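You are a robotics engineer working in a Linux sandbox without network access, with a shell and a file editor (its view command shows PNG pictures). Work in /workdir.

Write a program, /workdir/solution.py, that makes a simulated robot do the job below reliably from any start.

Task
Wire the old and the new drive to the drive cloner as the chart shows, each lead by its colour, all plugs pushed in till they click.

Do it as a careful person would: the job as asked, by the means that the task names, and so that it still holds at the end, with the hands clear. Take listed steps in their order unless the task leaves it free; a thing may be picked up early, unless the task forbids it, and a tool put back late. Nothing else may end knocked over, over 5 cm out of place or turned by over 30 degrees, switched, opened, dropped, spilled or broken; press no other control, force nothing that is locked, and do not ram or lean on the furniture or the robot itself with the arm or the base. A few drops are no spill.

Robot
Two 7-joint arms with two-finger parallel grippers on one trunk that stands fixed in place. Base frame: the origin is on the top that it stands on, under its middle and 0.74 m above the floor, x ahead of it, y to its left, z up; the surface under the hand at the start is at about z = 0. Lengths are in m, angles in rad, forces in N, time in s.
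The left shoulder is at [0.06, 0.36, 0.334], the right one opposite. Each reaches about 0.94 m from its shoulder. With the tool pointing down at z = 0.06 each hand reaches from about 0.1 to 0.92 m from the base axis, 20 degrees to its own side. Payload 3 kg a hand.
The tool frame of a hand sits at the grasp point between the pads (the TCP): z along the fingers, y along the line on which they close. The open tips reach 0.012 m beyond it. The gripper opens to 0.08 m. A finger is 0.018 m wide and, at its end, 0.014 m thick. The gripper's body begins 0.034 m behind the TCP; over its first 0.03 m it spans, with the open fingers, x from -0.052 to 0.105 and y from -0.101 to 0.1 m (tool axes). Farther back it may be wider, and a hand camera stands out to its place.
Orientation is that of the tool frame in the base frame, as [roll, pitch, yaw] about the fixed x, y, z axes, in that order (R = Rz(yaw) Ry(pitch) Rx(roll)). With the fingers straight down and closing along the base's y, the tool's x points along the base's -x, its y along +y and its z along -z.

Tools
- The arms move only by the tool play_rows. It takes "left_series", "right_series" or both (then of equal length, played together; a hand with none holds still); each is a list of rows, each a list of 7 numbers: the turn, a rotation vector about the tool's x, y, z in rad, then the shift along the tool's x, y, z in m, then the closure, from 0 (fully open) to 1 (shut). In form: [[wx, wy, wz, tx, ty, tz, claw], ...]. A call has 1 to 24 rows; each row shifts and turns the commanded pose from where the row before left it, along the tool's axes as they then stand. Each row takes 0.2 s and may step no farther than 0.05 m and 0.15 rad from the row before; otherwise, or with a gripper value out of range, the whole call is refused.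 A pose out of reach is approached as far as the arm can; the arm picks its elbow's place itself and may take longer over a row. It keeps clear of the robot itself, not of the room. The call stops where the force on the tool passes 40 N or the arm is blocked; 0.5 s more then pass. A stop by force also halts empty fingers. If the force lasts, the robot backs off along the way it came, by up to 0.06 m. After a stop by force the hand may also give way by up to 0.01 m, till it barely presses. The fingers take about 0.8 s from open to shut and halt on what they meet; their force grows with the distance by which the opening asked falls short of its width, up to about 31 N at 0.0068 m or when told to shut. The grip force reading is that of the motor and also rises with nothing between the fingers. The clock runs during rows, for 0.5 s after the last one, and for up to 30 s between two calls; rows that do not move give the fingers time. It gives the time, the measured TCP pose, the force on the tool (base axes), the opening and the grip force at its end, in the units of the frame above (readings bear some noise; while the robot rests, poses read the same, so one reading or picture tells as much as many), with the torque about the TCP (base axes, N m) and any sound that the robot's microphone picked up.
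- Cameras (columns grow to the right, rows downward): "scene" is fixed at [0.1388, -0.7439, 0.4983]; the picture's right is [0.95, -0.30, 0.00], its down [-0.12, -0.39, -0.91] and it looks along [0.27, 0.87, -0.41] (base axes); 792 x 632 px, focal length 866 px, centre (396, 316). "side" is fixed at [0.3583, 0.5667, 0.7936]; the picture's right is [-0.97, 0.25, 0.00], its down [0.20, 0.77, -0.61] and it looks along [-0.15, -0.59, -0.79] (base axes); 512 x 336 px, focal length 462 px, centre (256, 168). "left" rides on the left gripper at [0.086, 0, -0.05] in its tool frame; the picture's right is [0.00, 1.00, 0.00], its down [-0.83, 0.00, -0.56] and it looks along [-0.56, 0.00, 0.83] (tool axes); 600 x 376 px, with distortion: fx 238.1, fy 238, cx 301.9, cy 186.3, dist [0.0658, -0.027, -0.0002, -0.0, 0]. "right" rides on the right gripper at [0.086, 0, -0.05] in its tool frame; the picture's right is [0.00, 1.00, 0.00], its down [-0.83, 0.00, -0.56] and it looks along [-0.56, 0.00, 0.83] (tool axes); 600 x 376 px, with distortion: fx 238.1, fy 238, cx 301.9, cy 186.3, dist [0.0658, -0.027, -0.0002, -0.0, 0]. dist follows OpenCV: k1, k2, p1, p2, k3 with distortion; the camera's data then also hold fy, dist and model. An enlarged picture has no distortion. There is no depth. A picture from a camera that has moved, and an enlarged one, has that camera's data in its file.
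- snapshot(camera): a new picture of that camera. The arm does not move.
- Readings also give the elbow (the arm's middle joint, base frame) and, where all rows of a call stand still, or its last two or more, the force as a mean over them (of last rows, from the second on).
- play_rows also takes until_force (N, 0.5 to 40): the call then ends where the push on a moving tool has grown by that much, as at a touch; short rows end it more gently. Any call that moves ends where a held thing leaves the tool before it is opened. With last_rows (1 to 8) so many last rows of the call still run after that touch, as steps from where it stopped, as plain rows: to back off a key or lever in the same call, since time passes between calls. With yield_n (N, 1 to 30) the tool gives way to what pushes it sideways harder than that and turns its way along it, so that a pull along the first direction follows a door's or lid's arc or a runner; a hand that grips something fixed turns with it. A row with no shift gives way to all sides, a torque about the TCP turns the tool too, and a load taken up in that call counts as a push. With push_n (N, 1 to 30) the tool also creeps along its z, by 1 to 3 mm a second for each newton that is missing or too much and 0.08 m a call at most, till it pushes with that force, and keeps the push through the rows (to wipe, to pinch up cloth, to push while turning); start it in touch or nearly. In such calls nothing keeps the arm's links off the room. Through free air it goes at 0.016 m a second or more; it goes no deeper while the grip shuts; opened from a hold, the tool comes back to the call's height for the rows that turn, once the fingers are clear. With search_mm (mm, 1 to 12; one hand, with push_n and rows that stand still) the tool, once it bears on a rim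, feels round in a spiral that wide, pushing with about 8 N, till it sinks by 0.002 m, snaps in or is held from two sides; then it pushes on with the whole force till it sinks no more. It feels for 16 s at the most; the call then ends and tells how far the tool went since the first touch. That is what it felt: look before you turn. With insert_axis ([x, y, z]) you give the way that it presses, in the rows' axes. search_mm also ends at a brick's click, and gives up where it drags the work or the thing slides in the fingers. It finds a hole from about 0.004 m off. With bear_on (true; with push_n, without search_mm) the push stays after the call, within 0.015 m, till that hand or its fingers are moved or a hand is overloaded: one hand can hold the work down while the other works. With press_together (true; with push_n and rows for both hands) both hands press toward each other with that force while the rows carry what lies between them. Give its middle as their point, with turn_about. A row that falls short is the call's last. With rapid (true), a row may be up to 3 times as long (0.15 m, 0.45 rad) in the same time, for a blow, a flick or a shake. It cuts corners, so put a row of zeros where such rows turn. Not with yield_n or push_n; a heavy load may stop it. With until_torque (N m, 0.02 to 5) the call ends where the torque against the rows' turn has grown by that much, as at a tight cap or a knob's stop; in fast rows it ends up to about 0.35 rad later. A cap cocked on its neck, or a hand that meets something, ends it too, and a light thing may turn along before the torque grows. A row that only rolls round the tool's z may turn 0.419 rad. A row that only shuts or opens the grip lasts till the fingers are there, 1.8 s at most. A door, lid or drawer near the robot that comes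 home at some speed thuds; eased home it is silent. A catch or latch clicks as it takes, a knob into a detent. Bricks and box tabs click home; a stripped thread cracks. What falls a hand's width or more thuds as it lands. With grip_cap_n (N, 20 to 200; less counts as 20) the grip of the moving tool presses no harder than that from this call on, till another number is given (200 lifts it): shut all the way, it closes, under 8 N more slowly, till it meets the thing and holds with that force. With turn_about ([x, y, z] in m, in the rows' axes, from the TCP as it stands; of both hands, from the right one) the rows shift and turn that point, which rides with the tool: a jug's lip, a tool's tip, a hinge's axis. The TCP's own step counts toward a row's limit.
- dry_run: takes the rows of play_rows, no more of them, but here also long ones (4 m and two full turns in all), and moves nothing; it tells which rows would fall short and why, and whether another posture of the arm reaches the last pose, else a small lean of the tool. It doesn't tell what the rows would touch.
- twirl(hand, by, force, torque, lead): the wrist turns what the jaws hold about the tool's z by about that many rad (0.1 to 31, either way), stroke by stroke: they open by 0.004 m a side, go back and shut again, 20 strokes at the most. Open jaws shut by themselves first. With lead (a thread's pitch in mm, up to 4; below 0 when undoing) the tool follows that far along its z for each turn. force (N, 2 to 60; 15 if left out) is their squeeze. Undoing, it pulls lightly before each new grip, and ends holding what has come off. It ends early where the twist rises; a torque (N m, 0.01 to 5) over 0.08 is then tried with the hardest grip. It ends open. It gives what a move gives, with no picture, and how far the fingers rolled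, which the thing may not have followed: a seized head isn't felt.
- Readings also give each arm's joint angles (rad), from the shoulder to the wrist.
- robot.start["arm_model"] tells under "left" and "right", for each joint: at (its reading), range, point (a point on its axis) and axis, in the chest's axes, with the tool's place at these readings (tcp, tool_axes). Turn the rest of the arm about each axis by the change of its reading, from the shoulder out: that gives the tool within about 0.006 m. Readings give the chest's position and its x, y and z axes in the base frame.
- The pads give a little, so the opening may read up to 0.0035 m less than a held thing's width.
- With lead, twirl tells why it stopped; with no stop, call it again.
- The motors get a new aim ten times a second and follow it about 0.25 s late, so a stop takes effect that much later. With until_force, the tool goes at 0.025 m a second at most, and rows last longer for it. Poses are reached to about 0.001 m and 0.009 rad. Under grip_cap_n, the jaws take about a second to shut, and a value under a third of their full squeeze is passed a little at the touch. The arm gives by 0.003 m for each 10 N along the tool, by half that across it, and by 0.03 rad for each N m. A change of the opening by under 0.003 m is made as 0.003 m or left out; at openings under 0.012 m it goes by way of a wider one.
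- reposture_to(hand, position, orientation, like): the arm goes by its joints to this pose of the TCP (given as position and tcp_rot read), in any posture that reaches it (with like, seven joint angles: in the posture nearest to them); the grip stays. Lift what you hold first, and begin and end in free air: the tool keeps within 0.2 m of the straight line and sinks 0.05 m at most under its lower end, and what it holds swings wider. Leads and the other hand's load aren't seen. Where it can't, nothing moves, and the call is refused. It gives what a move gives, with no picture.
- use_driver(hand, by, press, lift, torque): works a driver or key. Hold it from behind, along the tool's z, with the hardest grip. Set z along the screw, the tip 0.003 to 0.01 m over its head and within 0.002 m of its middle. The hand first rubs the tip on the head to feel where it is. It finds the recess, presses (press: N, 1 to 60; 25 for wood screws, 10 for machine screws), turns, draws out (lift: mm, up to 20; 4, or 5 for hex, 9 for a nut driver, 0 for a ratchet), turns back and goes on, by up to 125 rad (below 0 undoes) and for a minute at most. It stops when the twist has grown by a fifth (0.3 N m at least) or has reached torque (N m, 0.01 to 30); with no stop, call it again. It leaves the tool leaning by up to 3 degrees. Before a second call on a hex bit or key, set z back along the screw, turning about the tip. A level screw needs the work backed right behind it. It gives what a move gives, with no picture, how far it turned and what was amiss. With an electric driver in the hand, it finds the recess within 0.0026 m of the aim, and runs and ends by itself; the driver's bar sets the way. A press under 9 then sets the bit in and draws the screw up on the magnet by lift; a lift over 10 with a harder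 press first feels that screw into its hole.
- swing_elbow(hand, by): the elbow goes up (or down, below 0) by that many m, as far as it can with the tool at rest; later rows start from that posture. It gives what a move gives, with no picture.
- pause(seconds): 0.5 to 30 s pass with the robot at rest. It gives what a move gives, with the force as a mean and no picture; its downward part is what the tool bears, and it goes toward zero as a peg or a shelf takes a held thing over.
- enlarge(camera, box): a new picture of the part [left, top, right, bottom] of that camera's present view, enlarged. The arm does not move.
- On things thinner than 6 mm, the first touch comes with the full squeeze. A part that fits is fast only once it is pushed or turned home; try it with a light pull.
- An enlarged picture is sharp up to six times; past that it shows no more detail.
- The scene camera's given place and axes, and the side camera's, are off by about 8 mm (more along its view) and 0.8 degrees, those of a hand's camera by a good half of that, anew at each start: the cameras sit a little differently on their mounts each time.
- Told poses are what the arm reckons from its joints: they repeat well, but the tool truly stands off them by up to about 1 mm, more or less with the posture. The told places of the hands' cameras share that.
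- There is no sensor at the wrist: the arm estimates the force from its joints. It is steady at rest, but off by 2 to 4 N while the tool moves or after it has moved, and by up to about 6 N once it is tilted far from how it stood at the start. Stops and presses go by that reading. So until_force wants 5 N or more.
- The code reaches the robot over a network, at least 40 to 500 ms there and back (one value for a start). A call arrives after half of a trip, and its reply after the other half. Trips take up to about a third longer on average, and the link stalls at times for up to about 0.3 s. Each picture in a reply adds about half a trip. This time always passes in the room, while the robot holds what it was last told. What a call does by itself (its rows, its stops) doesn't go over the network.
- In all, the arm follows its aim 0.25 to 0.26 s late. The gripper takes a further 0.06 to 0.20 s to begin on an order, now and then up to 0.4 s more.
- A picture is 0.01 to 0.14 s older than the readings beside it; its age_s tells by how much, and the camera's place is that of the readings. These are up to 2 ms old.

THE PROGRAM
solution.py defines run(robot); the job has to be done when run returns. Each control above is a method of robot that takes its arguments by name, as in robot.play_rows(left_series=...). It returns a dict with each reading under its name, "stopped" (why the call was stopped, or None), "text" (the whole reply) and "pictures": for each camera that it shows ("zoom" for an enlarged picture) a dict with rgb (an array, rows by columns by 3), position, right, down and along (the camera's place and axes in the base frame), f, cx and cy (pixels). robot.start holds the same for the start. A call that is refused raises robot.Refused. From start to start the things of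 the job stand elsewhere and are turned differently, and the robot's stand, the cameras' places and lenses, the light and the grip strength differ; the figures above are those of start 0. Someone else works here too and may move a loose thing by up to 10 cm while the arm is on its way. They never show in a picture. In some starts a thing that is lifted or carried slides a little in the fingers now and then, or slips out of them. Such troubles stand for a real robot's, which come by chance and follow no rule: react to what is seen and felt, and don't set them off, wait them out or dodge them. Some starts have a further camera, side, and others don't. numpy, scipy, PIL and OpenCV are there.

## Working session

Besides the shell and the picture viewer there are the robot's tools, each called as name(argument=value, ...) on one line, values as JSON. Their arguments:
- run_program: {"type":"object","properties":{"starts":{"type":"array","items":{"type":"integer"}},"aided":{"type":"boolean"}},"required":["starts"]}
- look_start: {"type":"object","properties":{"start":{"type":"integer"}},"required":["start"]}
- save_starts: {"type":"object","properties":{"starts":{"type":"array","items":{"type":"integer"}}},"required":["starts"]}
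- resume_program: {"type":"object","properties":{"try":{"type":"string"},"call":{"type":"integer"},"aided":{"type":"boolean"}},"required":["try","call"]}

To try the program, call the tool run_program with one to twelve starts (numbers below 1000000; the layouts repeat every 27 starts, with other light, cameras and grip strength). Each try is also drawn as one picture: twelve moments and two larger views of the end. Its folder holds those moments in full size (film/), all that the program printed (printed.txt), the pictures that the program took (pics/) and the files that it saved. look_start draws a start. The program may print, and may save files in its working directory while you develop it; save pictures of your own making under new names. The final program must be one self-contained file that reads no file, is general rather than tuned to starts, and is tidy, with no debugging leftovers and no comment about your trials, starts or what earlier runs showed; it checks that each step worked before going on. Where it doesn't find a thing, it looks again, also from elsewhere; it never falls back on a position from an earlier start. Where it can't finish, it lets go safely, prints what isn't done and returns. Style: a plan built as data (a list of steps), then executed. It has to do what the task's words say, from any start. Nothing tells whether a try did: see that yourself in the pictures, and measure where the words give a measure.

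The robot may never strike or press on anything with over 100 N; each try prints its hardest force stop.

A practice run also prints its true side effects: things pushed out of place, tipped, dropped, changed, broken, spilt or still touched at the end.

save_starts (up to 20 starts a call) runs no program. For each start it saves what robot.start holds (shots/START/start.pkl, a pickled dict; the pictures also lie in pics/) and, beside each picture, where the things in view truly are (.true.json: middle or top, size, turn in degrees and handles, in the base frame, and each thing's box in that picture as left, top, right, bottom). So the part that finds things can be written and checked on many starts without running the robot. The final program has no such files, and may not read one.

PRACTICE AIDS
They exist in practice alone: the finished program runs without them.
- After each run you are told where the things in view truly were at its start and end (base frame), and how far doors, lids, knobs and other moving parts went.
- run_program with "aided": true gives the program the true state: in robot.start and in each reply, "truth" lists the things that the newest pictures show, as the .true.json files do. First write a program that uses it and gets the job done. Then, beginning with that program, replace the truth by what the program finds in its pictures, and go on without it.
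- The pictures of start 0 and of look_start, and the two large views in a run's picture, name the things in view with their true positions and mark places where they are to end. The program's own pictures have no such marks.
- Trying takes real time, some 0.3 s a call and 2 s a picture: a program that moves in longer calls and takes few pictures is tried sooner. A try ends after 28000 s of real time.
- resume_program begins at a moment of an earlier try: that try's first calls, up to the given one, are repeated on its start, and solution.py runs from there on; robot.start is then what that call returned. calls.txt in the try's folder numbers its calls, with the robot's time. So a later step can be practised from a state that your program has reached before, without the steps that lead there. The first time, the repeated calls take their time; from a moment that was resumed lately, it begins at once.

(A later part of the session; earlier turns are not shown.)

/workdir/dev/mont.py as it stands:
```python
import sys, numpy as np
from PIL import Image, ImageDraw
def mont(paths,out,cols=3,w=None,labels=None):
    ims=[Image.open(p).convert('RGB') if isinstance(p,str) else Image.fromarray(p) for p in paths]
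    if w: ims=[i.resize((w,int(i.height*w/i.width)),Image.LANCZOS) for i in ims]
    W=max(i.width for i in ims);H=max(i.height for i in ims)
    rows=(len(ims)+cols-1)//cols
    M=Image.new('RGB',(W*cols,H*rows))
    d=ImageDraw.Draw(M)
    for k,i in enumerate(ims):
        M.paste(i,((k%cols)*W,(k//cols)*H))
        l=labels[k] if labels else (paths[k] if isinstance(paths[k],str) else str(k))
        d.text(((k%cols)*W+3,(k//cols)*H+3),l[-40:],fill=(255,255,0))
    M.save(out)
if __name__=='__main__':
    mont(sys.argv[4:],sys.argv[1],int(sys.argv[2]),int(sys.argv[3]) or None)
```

```bash
cd /workdir && cat src/p2_ports.py src/p3_leads.py; cat dev/common.py dev/seq.py
```

```text
# ---------------------------------------------------------------- devices, ports and chart

@dataclass
class Port:
    """A port; its frame sits on the device's face, with x pointing in and y to the left."""
    kind: str
    pose: Pose


def find_row(view):
    """The frame at the middle of the foot of the devices' dark front faces, or None."""
    xs, ys = np.arange(0.2, 0.62, 0.002), np.arange(-0.5, 0.5, 0.002)
    ground = np.stack([*np.meshgrid(xs, ys, indexing="ij"), np.zeros((len(xs), len(ys)))], axis=-1)
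    pixels = view.project(ground)
    seen = view.shows(pixels) & view.above_fingers(pixels)
    grey = sample(view.grey(), pixels)
    on_lead = sample(view.other_tints(), pixels) > 0.6
    dark = seen & ~on_lead & (grey < 0.56 * np.median(grey[seen & (ground[..., 0] < 0.4)]))
    dark = ndimage.binary_opening(dark, np.ones((5, 12)))
    dark &= largest_patch(ndimage.binary_dilation(dark, np.ones((3, 21))))
    foot = np.c_[xs[dark.argmax(axis=0)], ys][dark.any(axis=0)]
    if len(foot) < 100:
        return None

    def on_line(yaw):
        depth = foot @ heading(yaw)[:2]
        close = np.abs(depth[:, None] - depth) < 0.004
        return foot[close[close.sum(axis=1).argmax()]]

    line = max(map(on_line, np.radians(np.arange(-35, 35.1, 1))), key=len)
    slope, intercept = np.polyfit(line[:, 1], line[:, 0], 1)
    middle = (line[0, 1] + line[-1, 1]) / 2
    return level_pose([intercept + slope * middle, middle, 0.0], -np.arctan(slope))


def pad_edges(opening):
    """Tool-frame edges between the dark pads and the light fingers: points, directions, light side."""
    points, along, outward = [], [], []
    for side, t in product((-1, 1), np.linspace(0, 1, 10)):
        points += [[0.00875, side * (opening / 2 + 0.00946), -0.004 + 0.011 * t],
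                   [0.007 - 0.014 * t, side * (opening / 2 + 0.00803), -0.00594]]
        along += [[0, 0, 1], [1, 0, 0]]
        outward += [[0, side, 0]] * 2
    return np.array(points), np.array(along, float), np.array(outward, float)


def sight_pads(view, tool, opening):
    """Find the pads' edges, whose places are known, in a picture of the open fingers."""
    points, along, outward = pad_edges(opening)
    points, along, outward = tool.to_base(points), along @ tool.axes.T, outward @ tool.axes.T
    _, normals = normals_in(view, points, along, outward)
    shifts = np.array(list(product(np.arange(-0.015, 0.0151, 0.001), repeat=3)))
    pixels = view.project(points + shifts[:, None])
    grey, gap = view.grey(1.5), 0.0012 * view.pixels_per_metre(tool.place)
    contrast = np.log(sample(grey, pixels + gap * normals) + 10) - np.log(sample(grey, pixels - gap * normals) + 10)
    fit = np.sum(np.minimum(contrast, 0.9) * view.shows(pixels, gap + 1), axis=1)
    shift = shifts[fit > fit.max() - 0.3].mean(axis=0)
    for reach in (2 * gap, gap):
        found, strength = search_across(view.grey(), view.project(points + shift), normals, reach, [(1, 1), (-1, -1)])
        sighting = Sighting(view, points, found, normals)
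        shift = solve(lambda x: sighting.misses(points + x) / 0.4, shift, np.full(3, 0.01))
    if np.mean((np.abs(sighting.misses(points + shift)) < 1.2) & (strength > 8)) < 0.75:
        raise Setback("the finger pads are not made out")
    return sighting


def white_balance(pads):
    """Channel gains that make the light fingers beside the pads a neutral grey."""
    beside = (pads.found + 5 * pads.normals).round().astype(int)
    columns, rows = beside[pads.view.shows(beside)].T
    colours = pads.view.rgb[rows, columns]
    return np.clip(np.median(colours[:, 1:2] / np.maximum(colours, 1), axis=0), 0.85, 1.15)


def rim_edges(kind):
    """Points on the middle of a port's light rim, in the port's frame, with direction and outside."""
    half_width, half_height = RIM_WIDTHS[kind] / 2, RIM_HEIGHT / 2
    points, along, outward = [], [], []
    for side in (-1, 1):
        for t in np.linspace(-0.8, 0.8, 7):
            points.append([0, t * half_width, side * half_height])
            along.append([0, 1, 0])
            outward.append([0, 0, side])
        for t in np.linspace(-0.5, 0.5, 4):
            points.append([0, side * half_width, t * half_height])
            along.append([0, 0, 1])
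            outward.append([0, side, 0])
    return np.array(points), np.array(along, float), np.array(outward, float)


def sight_rim(view, port):
    """Fit a rim that shows about where `port` says: the edges found, and the port as seen."""
    points, along, outward = rim_edges(port.kind)
    pose, scale = port.pose, view.pixels_per_metre(port.pose.place)
    side, grey = max(1.5, 0.0008 * scale), view.grey(max(0.6, 0.0002 * scale))
    for reach in (0.0012, 0.0007):
        base = pose.to_base(points)
        pixels, normals = normals_in(view, base, along @ pose.axes.T, outward @ pose.axes.T)
        found, strength = search_across(grey, pixels, normals, max(1.5, reach * scale),
                                        [(0, 2), (side, -1), (-side, -1)])
        sighting = Sighting(view, points, found, normals)
        pose = pose.shifted(solve(lambda x: sighting.misses(base + x) / 0.3, np.zeros(3), np.full(3, 0.004)))
    good = (np.abs(sighting.misses(pose.to_base(points))) < max(0.7, 0.0002 * scale)) & (strength > 5)
    return Sighting(view, points[good], found[good], normals[good]), Port(port.kind, pose)


def find_rims(view, face, span):
    """Sightings of the ports on the plane of `face`, within (sideways, lowest, highest) of its origin."""
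    cell = 0.0004
    ys, zs = np.arange(-span[0], span[0], cell), np.arange(span[1], span[2], cell)
    plane = np.stack([np.zeros((len(zs), len(ys))), *np.meshgrid(ys, zs)], axis=-1)
    pixels = view.project(face.to_base(plane))
    flat = np.log(sample(view.grey(0.5), pixels) + 20).astype(np.float32)
    candidates = []
    for kind, width in RIM_WIDTHS.items():
        reach = np.round((np.array([width, RIM_HEIGHT]) / 2 + 0.002) / cell).astype(int)
        dy, dz = np.meshgrid(*(np.arange(-n, n + 1) * cell for n in reach))
        off_rim = np.maximum(np.abs(dy) - width / 2, np.abs(dz) - RIM_HEIGHT / 2)
        pattern = np.exp(-0.5 * (off_rim / 0.0005) ** 2).astype(np.float32)
        match = np.pad(cv2.matchTemplate(flat, pattern, cv2.TM_CCOEFF_NORMED), [(n, n) for n in reach[::-1]])
        match *= ndimage.minimum_filter(view.shows(pixels), pattern.shape)
        for i, j in np.argwhere((match > 0.47) & (match == ndimage.maximum_filter(match, 15))):
            sighting, port = sight_rim(view, Port(kind, Pose(face.to_base(plane[i, j]), face.axes)))
            share = len(sighting.points) / len(rim_edges(kind)[0])
            if share > 0.88:
                candidates.append((share + match[i, j], sighting, port))
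    rims = []
    for _, sighting, port in sorted(candidates, key=lambda candidate: -candidate[0]):
        if all(abs(other.pose.to_local(port.pose.place)[1]) > 0.02 for _, other in rims):
            rims.append((sighting, port))
    return rims


def adjust_ports(row, pads, views):
    """The ports from left to right and the camera's mount error, fitted to all views together."""
    ports, sightings = [], []
    for view in views:
        for sighting, port in find_rims(view, row, (0.34, 0.008, 0.062)):
            same = [k for k, other in enumerate(ports) if other.kind == port.kind
                    and np.linalg.norm(other.pose.place - port.pose.place) < 0.016]
            sightings.append((same[0] if same else len(ports), sighting))
            ports += [] if same else [port]
    if len(ports) != PORT_COUNT:
        raise Setback(f"{len(ports)} ports are seen instead of {PORT_COUNT}")
    places = np.array([port.pose.place for port in ports])

    def misses(x):
        moved, wobble = places + x[6:30].reshape(-1, 3), x[30:].reshape(-1, 3)
        rims = [s.misses(s.points @ row.axes.T + moved[k] + wobble[views.index(s.view)], x[:6]) for k, s in sightings]
        return np.concatenate([pads.misses(pads.points, x[:6]) / 0.5, np.concatenate(rims) / 0.3])

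    spread = np.r_[[0.005] * 3, [0.005] * 3, [0.02] * 24, [0.0003] * 3 * len(views)]
    x = solve(misses, np.zeros(len(spread)), spread)
    places = places + x[6:30].reshape(-1, 3)
    order = np.argsort(-row.to_local(places)[:, 1])
    yaw = -np.arctan(np.polyfit(places[:, 1], places[:, 0], 1)[0])
    return [Port(ports[k].kind, level_pose(places[k], yaw)) for k in order], x[:6]


def chart_lines(view, row):
    """Per colour, the pixels of the largest patch that lies beyond the devices."""
    lines = {}
    for colour in COLOURS:
        marked = view.tint(colour) > 0.35
        rays = view.rays(np.argwhere(marked)[:, ::-1])
        drop = (view.camera.place[2] - DEVICE_HEIGHT) / np.maximum(-rays[:, 2:], 0.05)
        spots = row.to_local(view.camera.place + rays * drop)
        marked[marked] = (spots[:, 0] > 0.11) & (np.abs(spots[:, 1]) < 0.3)
        if not marked.any():
            raise Setback(f"the chart's {colour} line is not seen")
        lines[colour] = np.argwhere(marked & largest_patch(ndimage.binary_dilation(marked, iterations=3)))[:, ::-1]
    return lines


def read_chart(lines):
    """The colour of the line that ends at each of the chart's ports, from left to right."""
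    ends = []
    for colour, pixels in lines.items():
        left = pixels[:, 0] >= (pixels[:, 0].min() + pixels[:, 0].max()) / 2
        ends += [(leg[leg[:, 1].argmax(), 0], colour) for leg in (pixels[left], pixels[~left]) if len(leg)]
    return [colour for _, colour in sorted(ends, reverse=True)]


# ---------------------------------------------------------------- plugs and cords

@dataclass
class Plug:
    colour: str
    kind: str
    pose: Pose
    match: float = 0.0

    @property
    def half(self):
        return np.array([PLUG_LENGTH, PLUG_WIDTHS[self.kind], PLUG_HEIGHT]) / 2

    @property
    def tail(self):
        """Where the cord leaves the plug."""
        return self.pose.to_base([-PLUG_LENGTH / 2 - RELIEF[0], 0.0, 0.0])

    def frame(self, margin):
        """The corners of a box round the whole plug."""
        return self.pose.to_base(box_corners(self.half + [TONGUE_LENGTH, 0, 0] + margin))

    def at(self, pose):
        return Plug(self.colour, self.kind, pose, self.match)


def lines_cross_box(eye, points, centre, half):
    with np.errstate(divide="ignore", invalid="ignore"):
        bounds = (centre - eye + np.array([-half, half])[:, None]) / (points - eye)
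    return bounds.min(axis=0).max(axis=1) < bounds.max(axis=0).min(axis=1)


def outline(plug, eye):
    """Plug-frame points on the outline of body and relief from `eye`, with direction and outside."""
    ahead, rear = np.eye(3)[0], PLUG_LENGTH / 2
    boxes = [(np.zeros(3), plug.half, PLUG_ROUNDING),
             (-(rear + RELIEF[0] / 2) * ahead, RELIEF / 2, 0.0),
             (-(rear + RELIEF[0] + 0.01) * ahead, np.array([0.01, CORD_RADIUS, CORD_RADIUS]), 0.0),
             ((rear + TONGUE_LENGTH / 2) * ahead, np.array([TONGUE_LENGTH / 2, plug.half[1] - 0.0025, 0.0023]), 0.0)]
    edges = []
    for index, (centre, half, rounding) in enumerate(boxes[:2]):
        for along, first, second in product(np.eye(3), (-1, 1), (-1, 1)):
            faces = first * np.roll(along, 1), second * np.roll(along, 2)
            if sum((eye - centre) @ face > half @ np.abs(face) for face in faces) != 1:
                continue
            reach = (half - rounding) @ along
            steps = np.linspace(-0.85, 0.85, int(reach / 0.001) + 1)[:, None]
            points = centre + sum(faces) * (half - rounding) + steps * reach * along
            outward = unit(np.cross(along, points - eye))
            outward *= np.sign(outward @ sum(faces))[:, None]
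            points = points + rounding * outward
            free = ~np.any([lines_cross_box(eye, points, box[0], box[1] + 0.0004)
                            for k, box in enumerate(boxes) if k != index], axis=0)
            edges.append(np.stack([points, np.tile(along, (len(points), 1)), outward])[:, free])
    return np.concatenate(edges, axis=1)


def fit_plug(views, plug, spread, reaches=(0.004, 0.002, 0.001)):
    """The plug moved so that its outline fits the views, with the share of the outline that does."""
    change, fitting = np.zeros(6), []
    for reach in reaches:
        pose, sightings, count = plug.pose.nudged(change), [], 0
        for view in views:
            scale = view.pixels_per_metre(pose.place)
            points, along, outward = outline(plug, pose.to_local(view.camera.place))
            pixels, normals = normals_in(view, pose.to_base(points), along @ pose.axes.T, outward @ pose.axes.T)
            gap = max(1.2, 0.0002 * scale)
            found, strength = search_across(view.tint(plug.colour), pixels, normals, max(2.0, reach * scale),
                                            [(-gap, 1), (gap, -1)])
            visible = view.shows(pixels, 4) & (sample(view.other_tints(plug.colour), pixels - gap * normals) < 0.5)
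            good = visible & view.shows(found, 4) & (strength > 0.25)
            sightings.append((Sighting(view, points[good], found[good], normals[good]), max(0.4, 0.00015 * scale)))
            count += max(visible.sum(), 0.6 * len(points)) if visible.any() else 0

        def misses(x):
            moved = plug.pose.nudged(x)
            return np.concatenate([s.misses(moved.to_base(s.points)) / noise for s, noise in sightings])

        change = solve(misses, change, spread)
        fitting = np.abs(misses(change)) < 2.5
    return Plug(plug.colour, plug.kind, plug.pose.nudged(change), np.sum(fitting) / max(count, 1))


def point_cloud(views, colour):
    """Places on one lead: each of its pixels is given the height at which the other views agree."""
    heights, clouds = np.arange(-0.008, 0.066, 0.002), []
    support = [np.maximum(view.tint(colour), 0.5 * view.other_tints(colour)) + 0.02 for view in views]
    for view in views:
        pixels = np.argwhere(view.tint(colour) > 0.45)[:, ::-1]
        rays = view.rays(pixels)
        usable = view.above_fingers(pixels) & (rays[:, 2] < -0.3)
        pixels, rays = pixels[usable], rays[usable]
        places = view.camera.place + rays[:, None] * ((heights - view.camera.place[2]) / rays[:, 2:])[..., None]
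        agreement, witnesses = np.ones(places.shape[:2]), np.zeros(places.shape[:2])
        for other, image in zip(views, support):
            if other is not view:
                there = other.project(places)
                seen = other.shows(there) & other.above_fingers(there)
                agreement *= np.where(seen, sample(image, there), 0.55)
                witnesses += seen
        agreement = agreement ** (1 / (len(views) - 1)) * (witnesses > 0) * (1 - 2 * np.abs(heights))
        volume = np.zeros((*view.rgb.shape[:2], len(heights)), np.float32)
        volume[pixels[:, 1], pixels[:, 0]] = agreement
        pooled = cv2.GaussianBlur(volume, (0, 0), 2.5)[pixels[:, 1], pixels[:, 0]]
        weights = np.maximum(pooled - 0.85 * pooled.max(axis=1, keepdims=True), 0) + 1e-12
        weights *= np.abs(heights - heights[pooled.argmax(axis=1), None]) < 0.015
        weights /= weights.sum(axis=1, keepdims=True)
        clouds.append(np.sum(places * weights[..., None], axis=1)[np.sum(agreement * weights, axis=1) > 0.36])
    return np.concatenate(clouds)


def spot_plugs(cloud, others, colour, kind):
    """Rough guesses at a lead's plugs, from the shape that its cloud has from above; best first."""
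    cell, reach = 0.0015, 24
    corner = cloud[:, :2].min(axis=0) - reach * cell
    edges = [np.arange(low, high + reach * cell, cell) for low, high in zip(corner, cloud[:, :2].max(axis=0))]
    own, covered = (cv2.morphologyEx((np.histogramdd(points[:, :2], edges)[0] > 0).astype(np.float32),
                                     cv2.MORPH_CLOSE, np.ones((3, 3))) for points in (cloud, others))
    top = own - (1 - own) * (1 - covered)
    offsets = np.stack(np.meshgrid(*[np.arange(-reach, reach + 1) * cell] * 2, indexing="ij"), axis=-1)
    yaws, scores = np.radians(np.arange(-180, 180, 10)), []
    for yaw in yaws:
        x, y = offsets @ heading(yaw)[:2], np.abs(offsets @ heading(yaw + np.pi / 2)[:2])
        outside = np.maximum(np.abs(x) - PLUG_LENGTH / 2, y - PLUG_WIDTHS[kind] / 2)
        tail = (x < -PLUG_LENGTH / 2 - 0.002) & (x > -PLUG_LENGTH / 2 - 0.016)
        parts = [(outside < -0.0005, 0.5), (tail & (y < 0.003), 0.2),
                 ((outside > 0.002) & (outside < 0.006) & ~(tail & (y < 0.007)), -0.3)]
        scores.append(cv2.filter2D(top, -1, sum(weight * part / part.sum() for part, weight in parts)))
    best, guesses = np.max(scores, axis=0), []
    while best.max() > 0.25 and len(guesses) < 4:
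        i, j = np.unravel_index(best.argmax(), best.shape)
        place = corner + (np.array([i, j]) + 0.5) * cell
        near = cloud[np.argsort(np.linalg.norm(cloud[:, :2] - place, axis=1))[:150]]
        z = max(np.median(near[:, 2]), PLUG_HEIGHT / 2)
        guesses.append(Plug(colour, kind, level_pose([*place, z], yaws[np.argmax([s[i, j] for s in scores])])))
        best[max(i - 10, 0):i + 11, max(j - 10, 0):j + 11] = 0
    return guesses


def trace_cord(plug, cloud, length=0.13, step=0.005):
    """Points along a plug's cord, a step apart, from where it leaves the plug."""
    trace, direction, gaps = [plug.tail], -plug.pose.axes[:, 0], 0
    while len(trace) * step < length and gaps < 4:
        offsets = (cloud - trace[-1] - 1.4 * step * direction) * [1, 1, 0.5]
        near = cloud[np.linalg.norm(offsets, axis=1) < 0.0055]
        gaps = 0 if len(near) > 8 else gaps + 1
        if not gaps:
            direction = unit(0.3 * direction + 0.7 * unit(near.mean(axis=0) - trace[-1]))
        trace.append(trace[-1] + step * direction)
    return np.array(trace[:len(trace) - gaps])


class Scene:
    """The leads as a set of views shows them: a cloud of points and up to two plugs for each."""

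    def __init__(self, views, row, kinds):
        self.views, self.kinds, self.clouds, self._plugs = views, kinds, {}, {}
        for colour in COLOURS:
            cloud = point_cloud(views, colour)
            local = row.to_local(cloud)
            self.clouds[colour] = cloud[(local[:, 0] < 0) & (local[:, 0] > -0.45) & (np.abs(local[:, 1]) < 0.5)]

    def points(self, without=None):
        return np.concatenate([cloud for colour, cloud in self.clouds.items() if colour != without])

    def plugs(self, colour):
        if colour not in self._plugs:
            cloud, found = self.clouds[colour], []
            spread = np.array([0.005, 0.005, 0.004, 0.25, 0.2, 0.3])
            for guess in spot_plugs(cloud, self.points(colour), colour, self.kinds[colour]) if len(cloud) else []:
                plug = fit_plug(self.views, guess, spread)
                if plug.match > 0.5 and all(np.linalg.norm(plug.pose.place - p.pose.place) > 0.009 for p in found):
                    found.append(plug)
            self._plugs[colour] = sorted(found, key=lambda plug: -plug.match)[:2]
        return self._plugs[colour]


import sys, pickle, glob, json, numpy as np, cv2
sys.path.insert(0,'/workdir/dev')
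from mont import mont
def load_src(*names):
    import types
    m=types.ModuleType('sol'); sys.modules['sol']=m
    files=sorted(glob.glob('/workdir/src/p*.py'))
    for f in files:
        exec(compile(open(f).read(),f,'exec'),m.__dict__)
    return m
S=load_src()
STARTS=[0,7,8,13,15,17,20,23]
def data(s,run='007'): return pickle.load(open(f'/workdir/runs/{run}_start{s}/data.pkl','rb'))
KINDS=dict(red='data',blue='data',yellow='power',green='power')
def truth(s):
    out={}
    for f in glob.glob(f'/workdir/shots/{s}/pics/*.true.json'):
        j=json.load(open(f))
        for t in (j if isinstance(j,list) else j.get('things',j)): out[t['name']]=t
    return out
def draw_plug(im,view,plug,k=1,col=(255,255,255)):
    pts,_,_=S.outline(plug,plug.pose.to_local(view.camera.place))
    for p in view.project(plug.pose.to_base(pts)): cv2.circle(im,tuple(np.round(((p+.5)*k-.5)*16).astype(int).tolist()),12,col,-1,cv2.LINE_AA,4)
def to8(view,k=1):
    im=np.clip(view.rgb,0,255).astype(np.uint8)
    return cv2.resize(im,None,fx=k,fy=k,interpolation=cv2.INTER_CUBIC) if k!=1 else im.copy()
def topmap(scene,x0=0.03,x1=0.47,y0=-0.48,y1=0.48,res=0.0016,traces=True):
    im=np.full((int((x1-x0)/res),int((y1-y0)/res),3),40,np.uint8)
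    P=lambda p:(int((p[1]-y0)/res),int((p[0]-x0)/res))
    C=dict(red=(1,.1,.1),yellow=(1,1,0),green=(0,1,0),blue=(.2,.4,1))
    allp=[(p[2],c,p) for c,cl in scene.clouds.items() for p in cl]
    for z,c,p in sorted(allp,key=lambda a:a[0]):
        j,i=P(p)
        if 0<=i<im.shape[0] and 0<=j<im.shape[1]:
            w=np.clip((z-0.006)/0.04,0,1); im[i,j]=(np.array(C[c])*(150+105*min(1,3*w))*(1-w)+255*w)
    for c in scene.clouds:
        for pl in scene.plugs(c):
            h=pl.half; q=pl.pose.to_base(np.array([[1,1,0],[1.6,0,0],[1,-1,0],[-1,-1,0],[-1,1,0]])*h)
            cv2.polylines(im,[np.array([P(p) for p in q])],True,(255,255,255),1)
            if traces:
                for p in S.trace_cord(pl,scene.clouds[c]): cv2.circle(im,P(p),0,(255,0,255),-1)
    return im
def truth(s):
    th={}
    for f in glob.glob(f'/workdir/shots/{s}/pics/*.true.json'):
        for t in json.load(open(f))['things']:
            if 'plug' in t['name']: th[(t['name'],tuple(t['centre']))]=t
    return list(th.values())
def getview(run,n):
    d=pickle.load(open(f'/workdir/runs/{run}/v{n:04d}.pkl','rb')); p=dict(d['pic']); p['rgb']=cv2.imdecode(p['rgb'],1)
    return S.View(p,S.Calibration(d['mount'],d['gains']))
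def getscene(run,n):
    d=pickle.load(open(f'/workdir/runs/{run}/s{n:04d}.pkl','rb'))
    row=S.Pose(*d['row']); sc=S.Scene([getview(run,k) for k in d['views']],row,KINDS)
    sc.row=row; sc.d=d; sc.ports=[S.Port(k,S.Pose(p,a)) for k,p,a in d['ports']]
    return sc
def surveys(run): return sorted(int(f[-8:-4]) for f in glob.glob(f'/workdir/runs/{run}/s[0-9]*.pkl'))
def ortho(views,row,z=0.006,x0=-0.36,x1=0.03,y0=-0.42,y1=0.42,res=0.0014):
    xs,ys=np.arange(x1,x0,-res),np.arange(y1,y0,-res)
    g=row.to_base(np.stack([*np.meshgrid(xs,ys,indexing='ij'),np.full((len(xs),len(ys)),z)],-1))
    best=np.full(g.shape[:2],9.); im=np.zeros((*g.shape[:2],3),np.uint8)
    for v in views:
        px=v.project(g).astype(np.float32); ok=v.shows(px)&v.above_fingers(px)
        dist=np.where(ok,views.index(v)*0.+np.abs(row.to_local(v.camera.place)[1])+0.3*(row.to_local(v.camera.place)[0]>-0.1),9)
        w=cv2.remap(np.clip(v.rgb,0,255).astype(np.uint8),px[...,0],px[...,1],cv2.INTER_CUBIC)
        m=dist<best; im[m]=w[m]; best[m]=dist[m]
    return im
"""seq.py run [first last] : all surveys of a try seen from above (devices at the top, robot's left at the left)"""
from common import *
run=sys.argv[1]; ns=surveys(run)
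if len(sys.argv)>2: ns=[n for n in ns if int(sys.argv[2])<=n<=int(sys.argv[3])]
ims=[]
for n in ns:
    d=pickle.load(open(f'/workdir/runs/{run}/s{n:04d}.pkl','rb'))
    ims.append(ortho([getview(run,k) for k in d['views']],S.Pose(*d['row']),res=0.0014 if len(ns)<=15 else 0.0018))
mont(ims,'/workdir/dev/m1.png',3 if len(ns)<=15 else 4,None,[str(n) for n in ns])
```

run_program(starts=[0,13])

```text
start 0: the program ran to its end; ended at 1336 s after 820 calls; force stops 0; side effects: none; picture: runs/012_start0/film.png
truly, at the start (base frame, m): yellow power lead middle [0.168, 0.071, 0.004]; yellow plug middle [0.258, 0.12, 0.005], turned -87.0 degrees; yellow plug middle [0.263, 0.03, 0.005], turned -88.0 degrees; red data lead middle [0.192, 0.187, 0.003]; red plug middle [0.269, 0.256, 0.005], turned -74.0 degrees; red plug middle [0.294, 0.169, 0.005], turned -74.0 degrees; blue data lead middle [0.168, -0.1, 0.003]; blue plug middle [0.269, -0.084, 0.005], turned -107.0 degrees; blue plug middle [0.243, -0.17, 0.005], turned -107.0 degrees; green power lead middle [0.227, 0.046, 0.003]; green plug middle [0.333, 0.056, 0.005], turned -111.0 degrees; green plug middle [0.294, -0.027, 0.005], turned -107.0 degrees; wiring chart middle [0.599, -0.019, 0.133], turned -90.0 degrees
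truly, at the end (base frame, m): yellow power lead middle [0.261, 0.12, 0.028]; yellow plug middle [0.352, 0.17, 0.036], turned -88.0 degrees; yellow plug middle [0.352, 0.072, 0.037], turned -90.0 degrees; red data lead middle [0.287, 0.127, 0.025]; red plug middle [0.352, 0.025, 0.036], turned -90.0 degrees; red plug middle [0.352, 0.23, 0.036], turned -89.0 degrees; blue data lead middle [0.274, -0.128, 0.023]; blue plug middle [0.352, -0.025, 0.035], turned -89.0 degrees; blue plug middle [0.352, -0.23, 0.036], turned -91.0 degrees; green power lead middle [0.263, -0.108, 0.019]; green plug middle [0.352, -0.071, 0.036], turned -94.0 degrees; green plug middle [0.352, -0.17, 0.036], turned -92.0 degrees; thumb nut middle [0.185, -0.696, 0.102], turned -90.0 degrees; fan guard middle [0.165, -0.676, 0.091], turned -90.0 degrees; new filter middle [0.165, -0.676, 0.083], turned -90.0 degrees; leaflet middle [0.444, -0.7, 0.133], turned -90.0 degrees
All plugs are in.

start 13: the program ran to its end; ended at 1079 s after 859 calls; force stops 1, the hardest at 41 N; side effects: none; picture: runs/012_start13/film.png
truly, at the start (base frame, m): yellow power lead middle [0.296, 0.076, 0.008]; yellow plug middle [0.387, 0.115, 0.005], turned -88.0 degrees; yellow plug middle [0.383, 0.025, 0.005], turned -90.0 degrees; red data lead middle [0.293, 0.287, 0.003]; red plug middle [0.39, 0.321, 0.005], turned -96.0 degrees; red plug middle [0.38, 0.231, 0.005], turned -96.0 degrees; blue data lead middle [0.19, -0.027, 0.003]; blue plug middle [0.283, -0.028, 0.005], turned -122.0 degrees; blue plug middle [0.258, -0.116, 0.005], turned -125.0 degrees; green power lead middle [0.22, 0.071, 0.003]; green plug middle [0.318, 0.108, 0.005], turned -90.0 degrees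; green plug middle [0.307, 0.022, 0.005], turned -93.0 degrees; wiring chart middle [0.644, 0.05, 0.133], turned -90.0 degrees
truly, at the end (base frame, m): yellow power lead middle [0.314, 0.177, 0.03]; yellow plug middle [0.402, 0.22, 0.036], turned -90.0 degrees; yellow plug middle [0.402, 0.122, 0.036], turned -91.0 degrees; red data lead middle [0.324, 0.177, 0.023]; red plug middle [0.402, 0.28, 0.036], turned -89.0 degrees; red plug middle [0.402, 0.075, 0.036], turned -91.0 degrees; blue data lead middle [0.323, -0.075, 0.025]; blue plug middle [0.402, 0.024, 0.036], turned -86.0 degrees; blue plug middle [0.402, -0.18, 0.036], turned -90.0 degrees; green power lead middle [0.31, -0.046, 0.013]; green plug middle [0.402, -0.022, 0.036], turned -90.0 degrees; green plug middle [0.379, -0.015, 0.005], turned -42.0 degrees; thumb nut middle [0.235, -0.646, 0.102], turned -90.0 degrees; fan guard middle [0.215, -0.626, 0.091], turned -90.0 degrees; new filter middle [0.215, -0.626, 0.083], turned -90.0 degrees; new fan middle [0.215, -0.626, 0.069], turned -90.0 degrees
Check: the blue plug does not sit in port 8.
Not done: no plug sits in port 7 (from the left).
```

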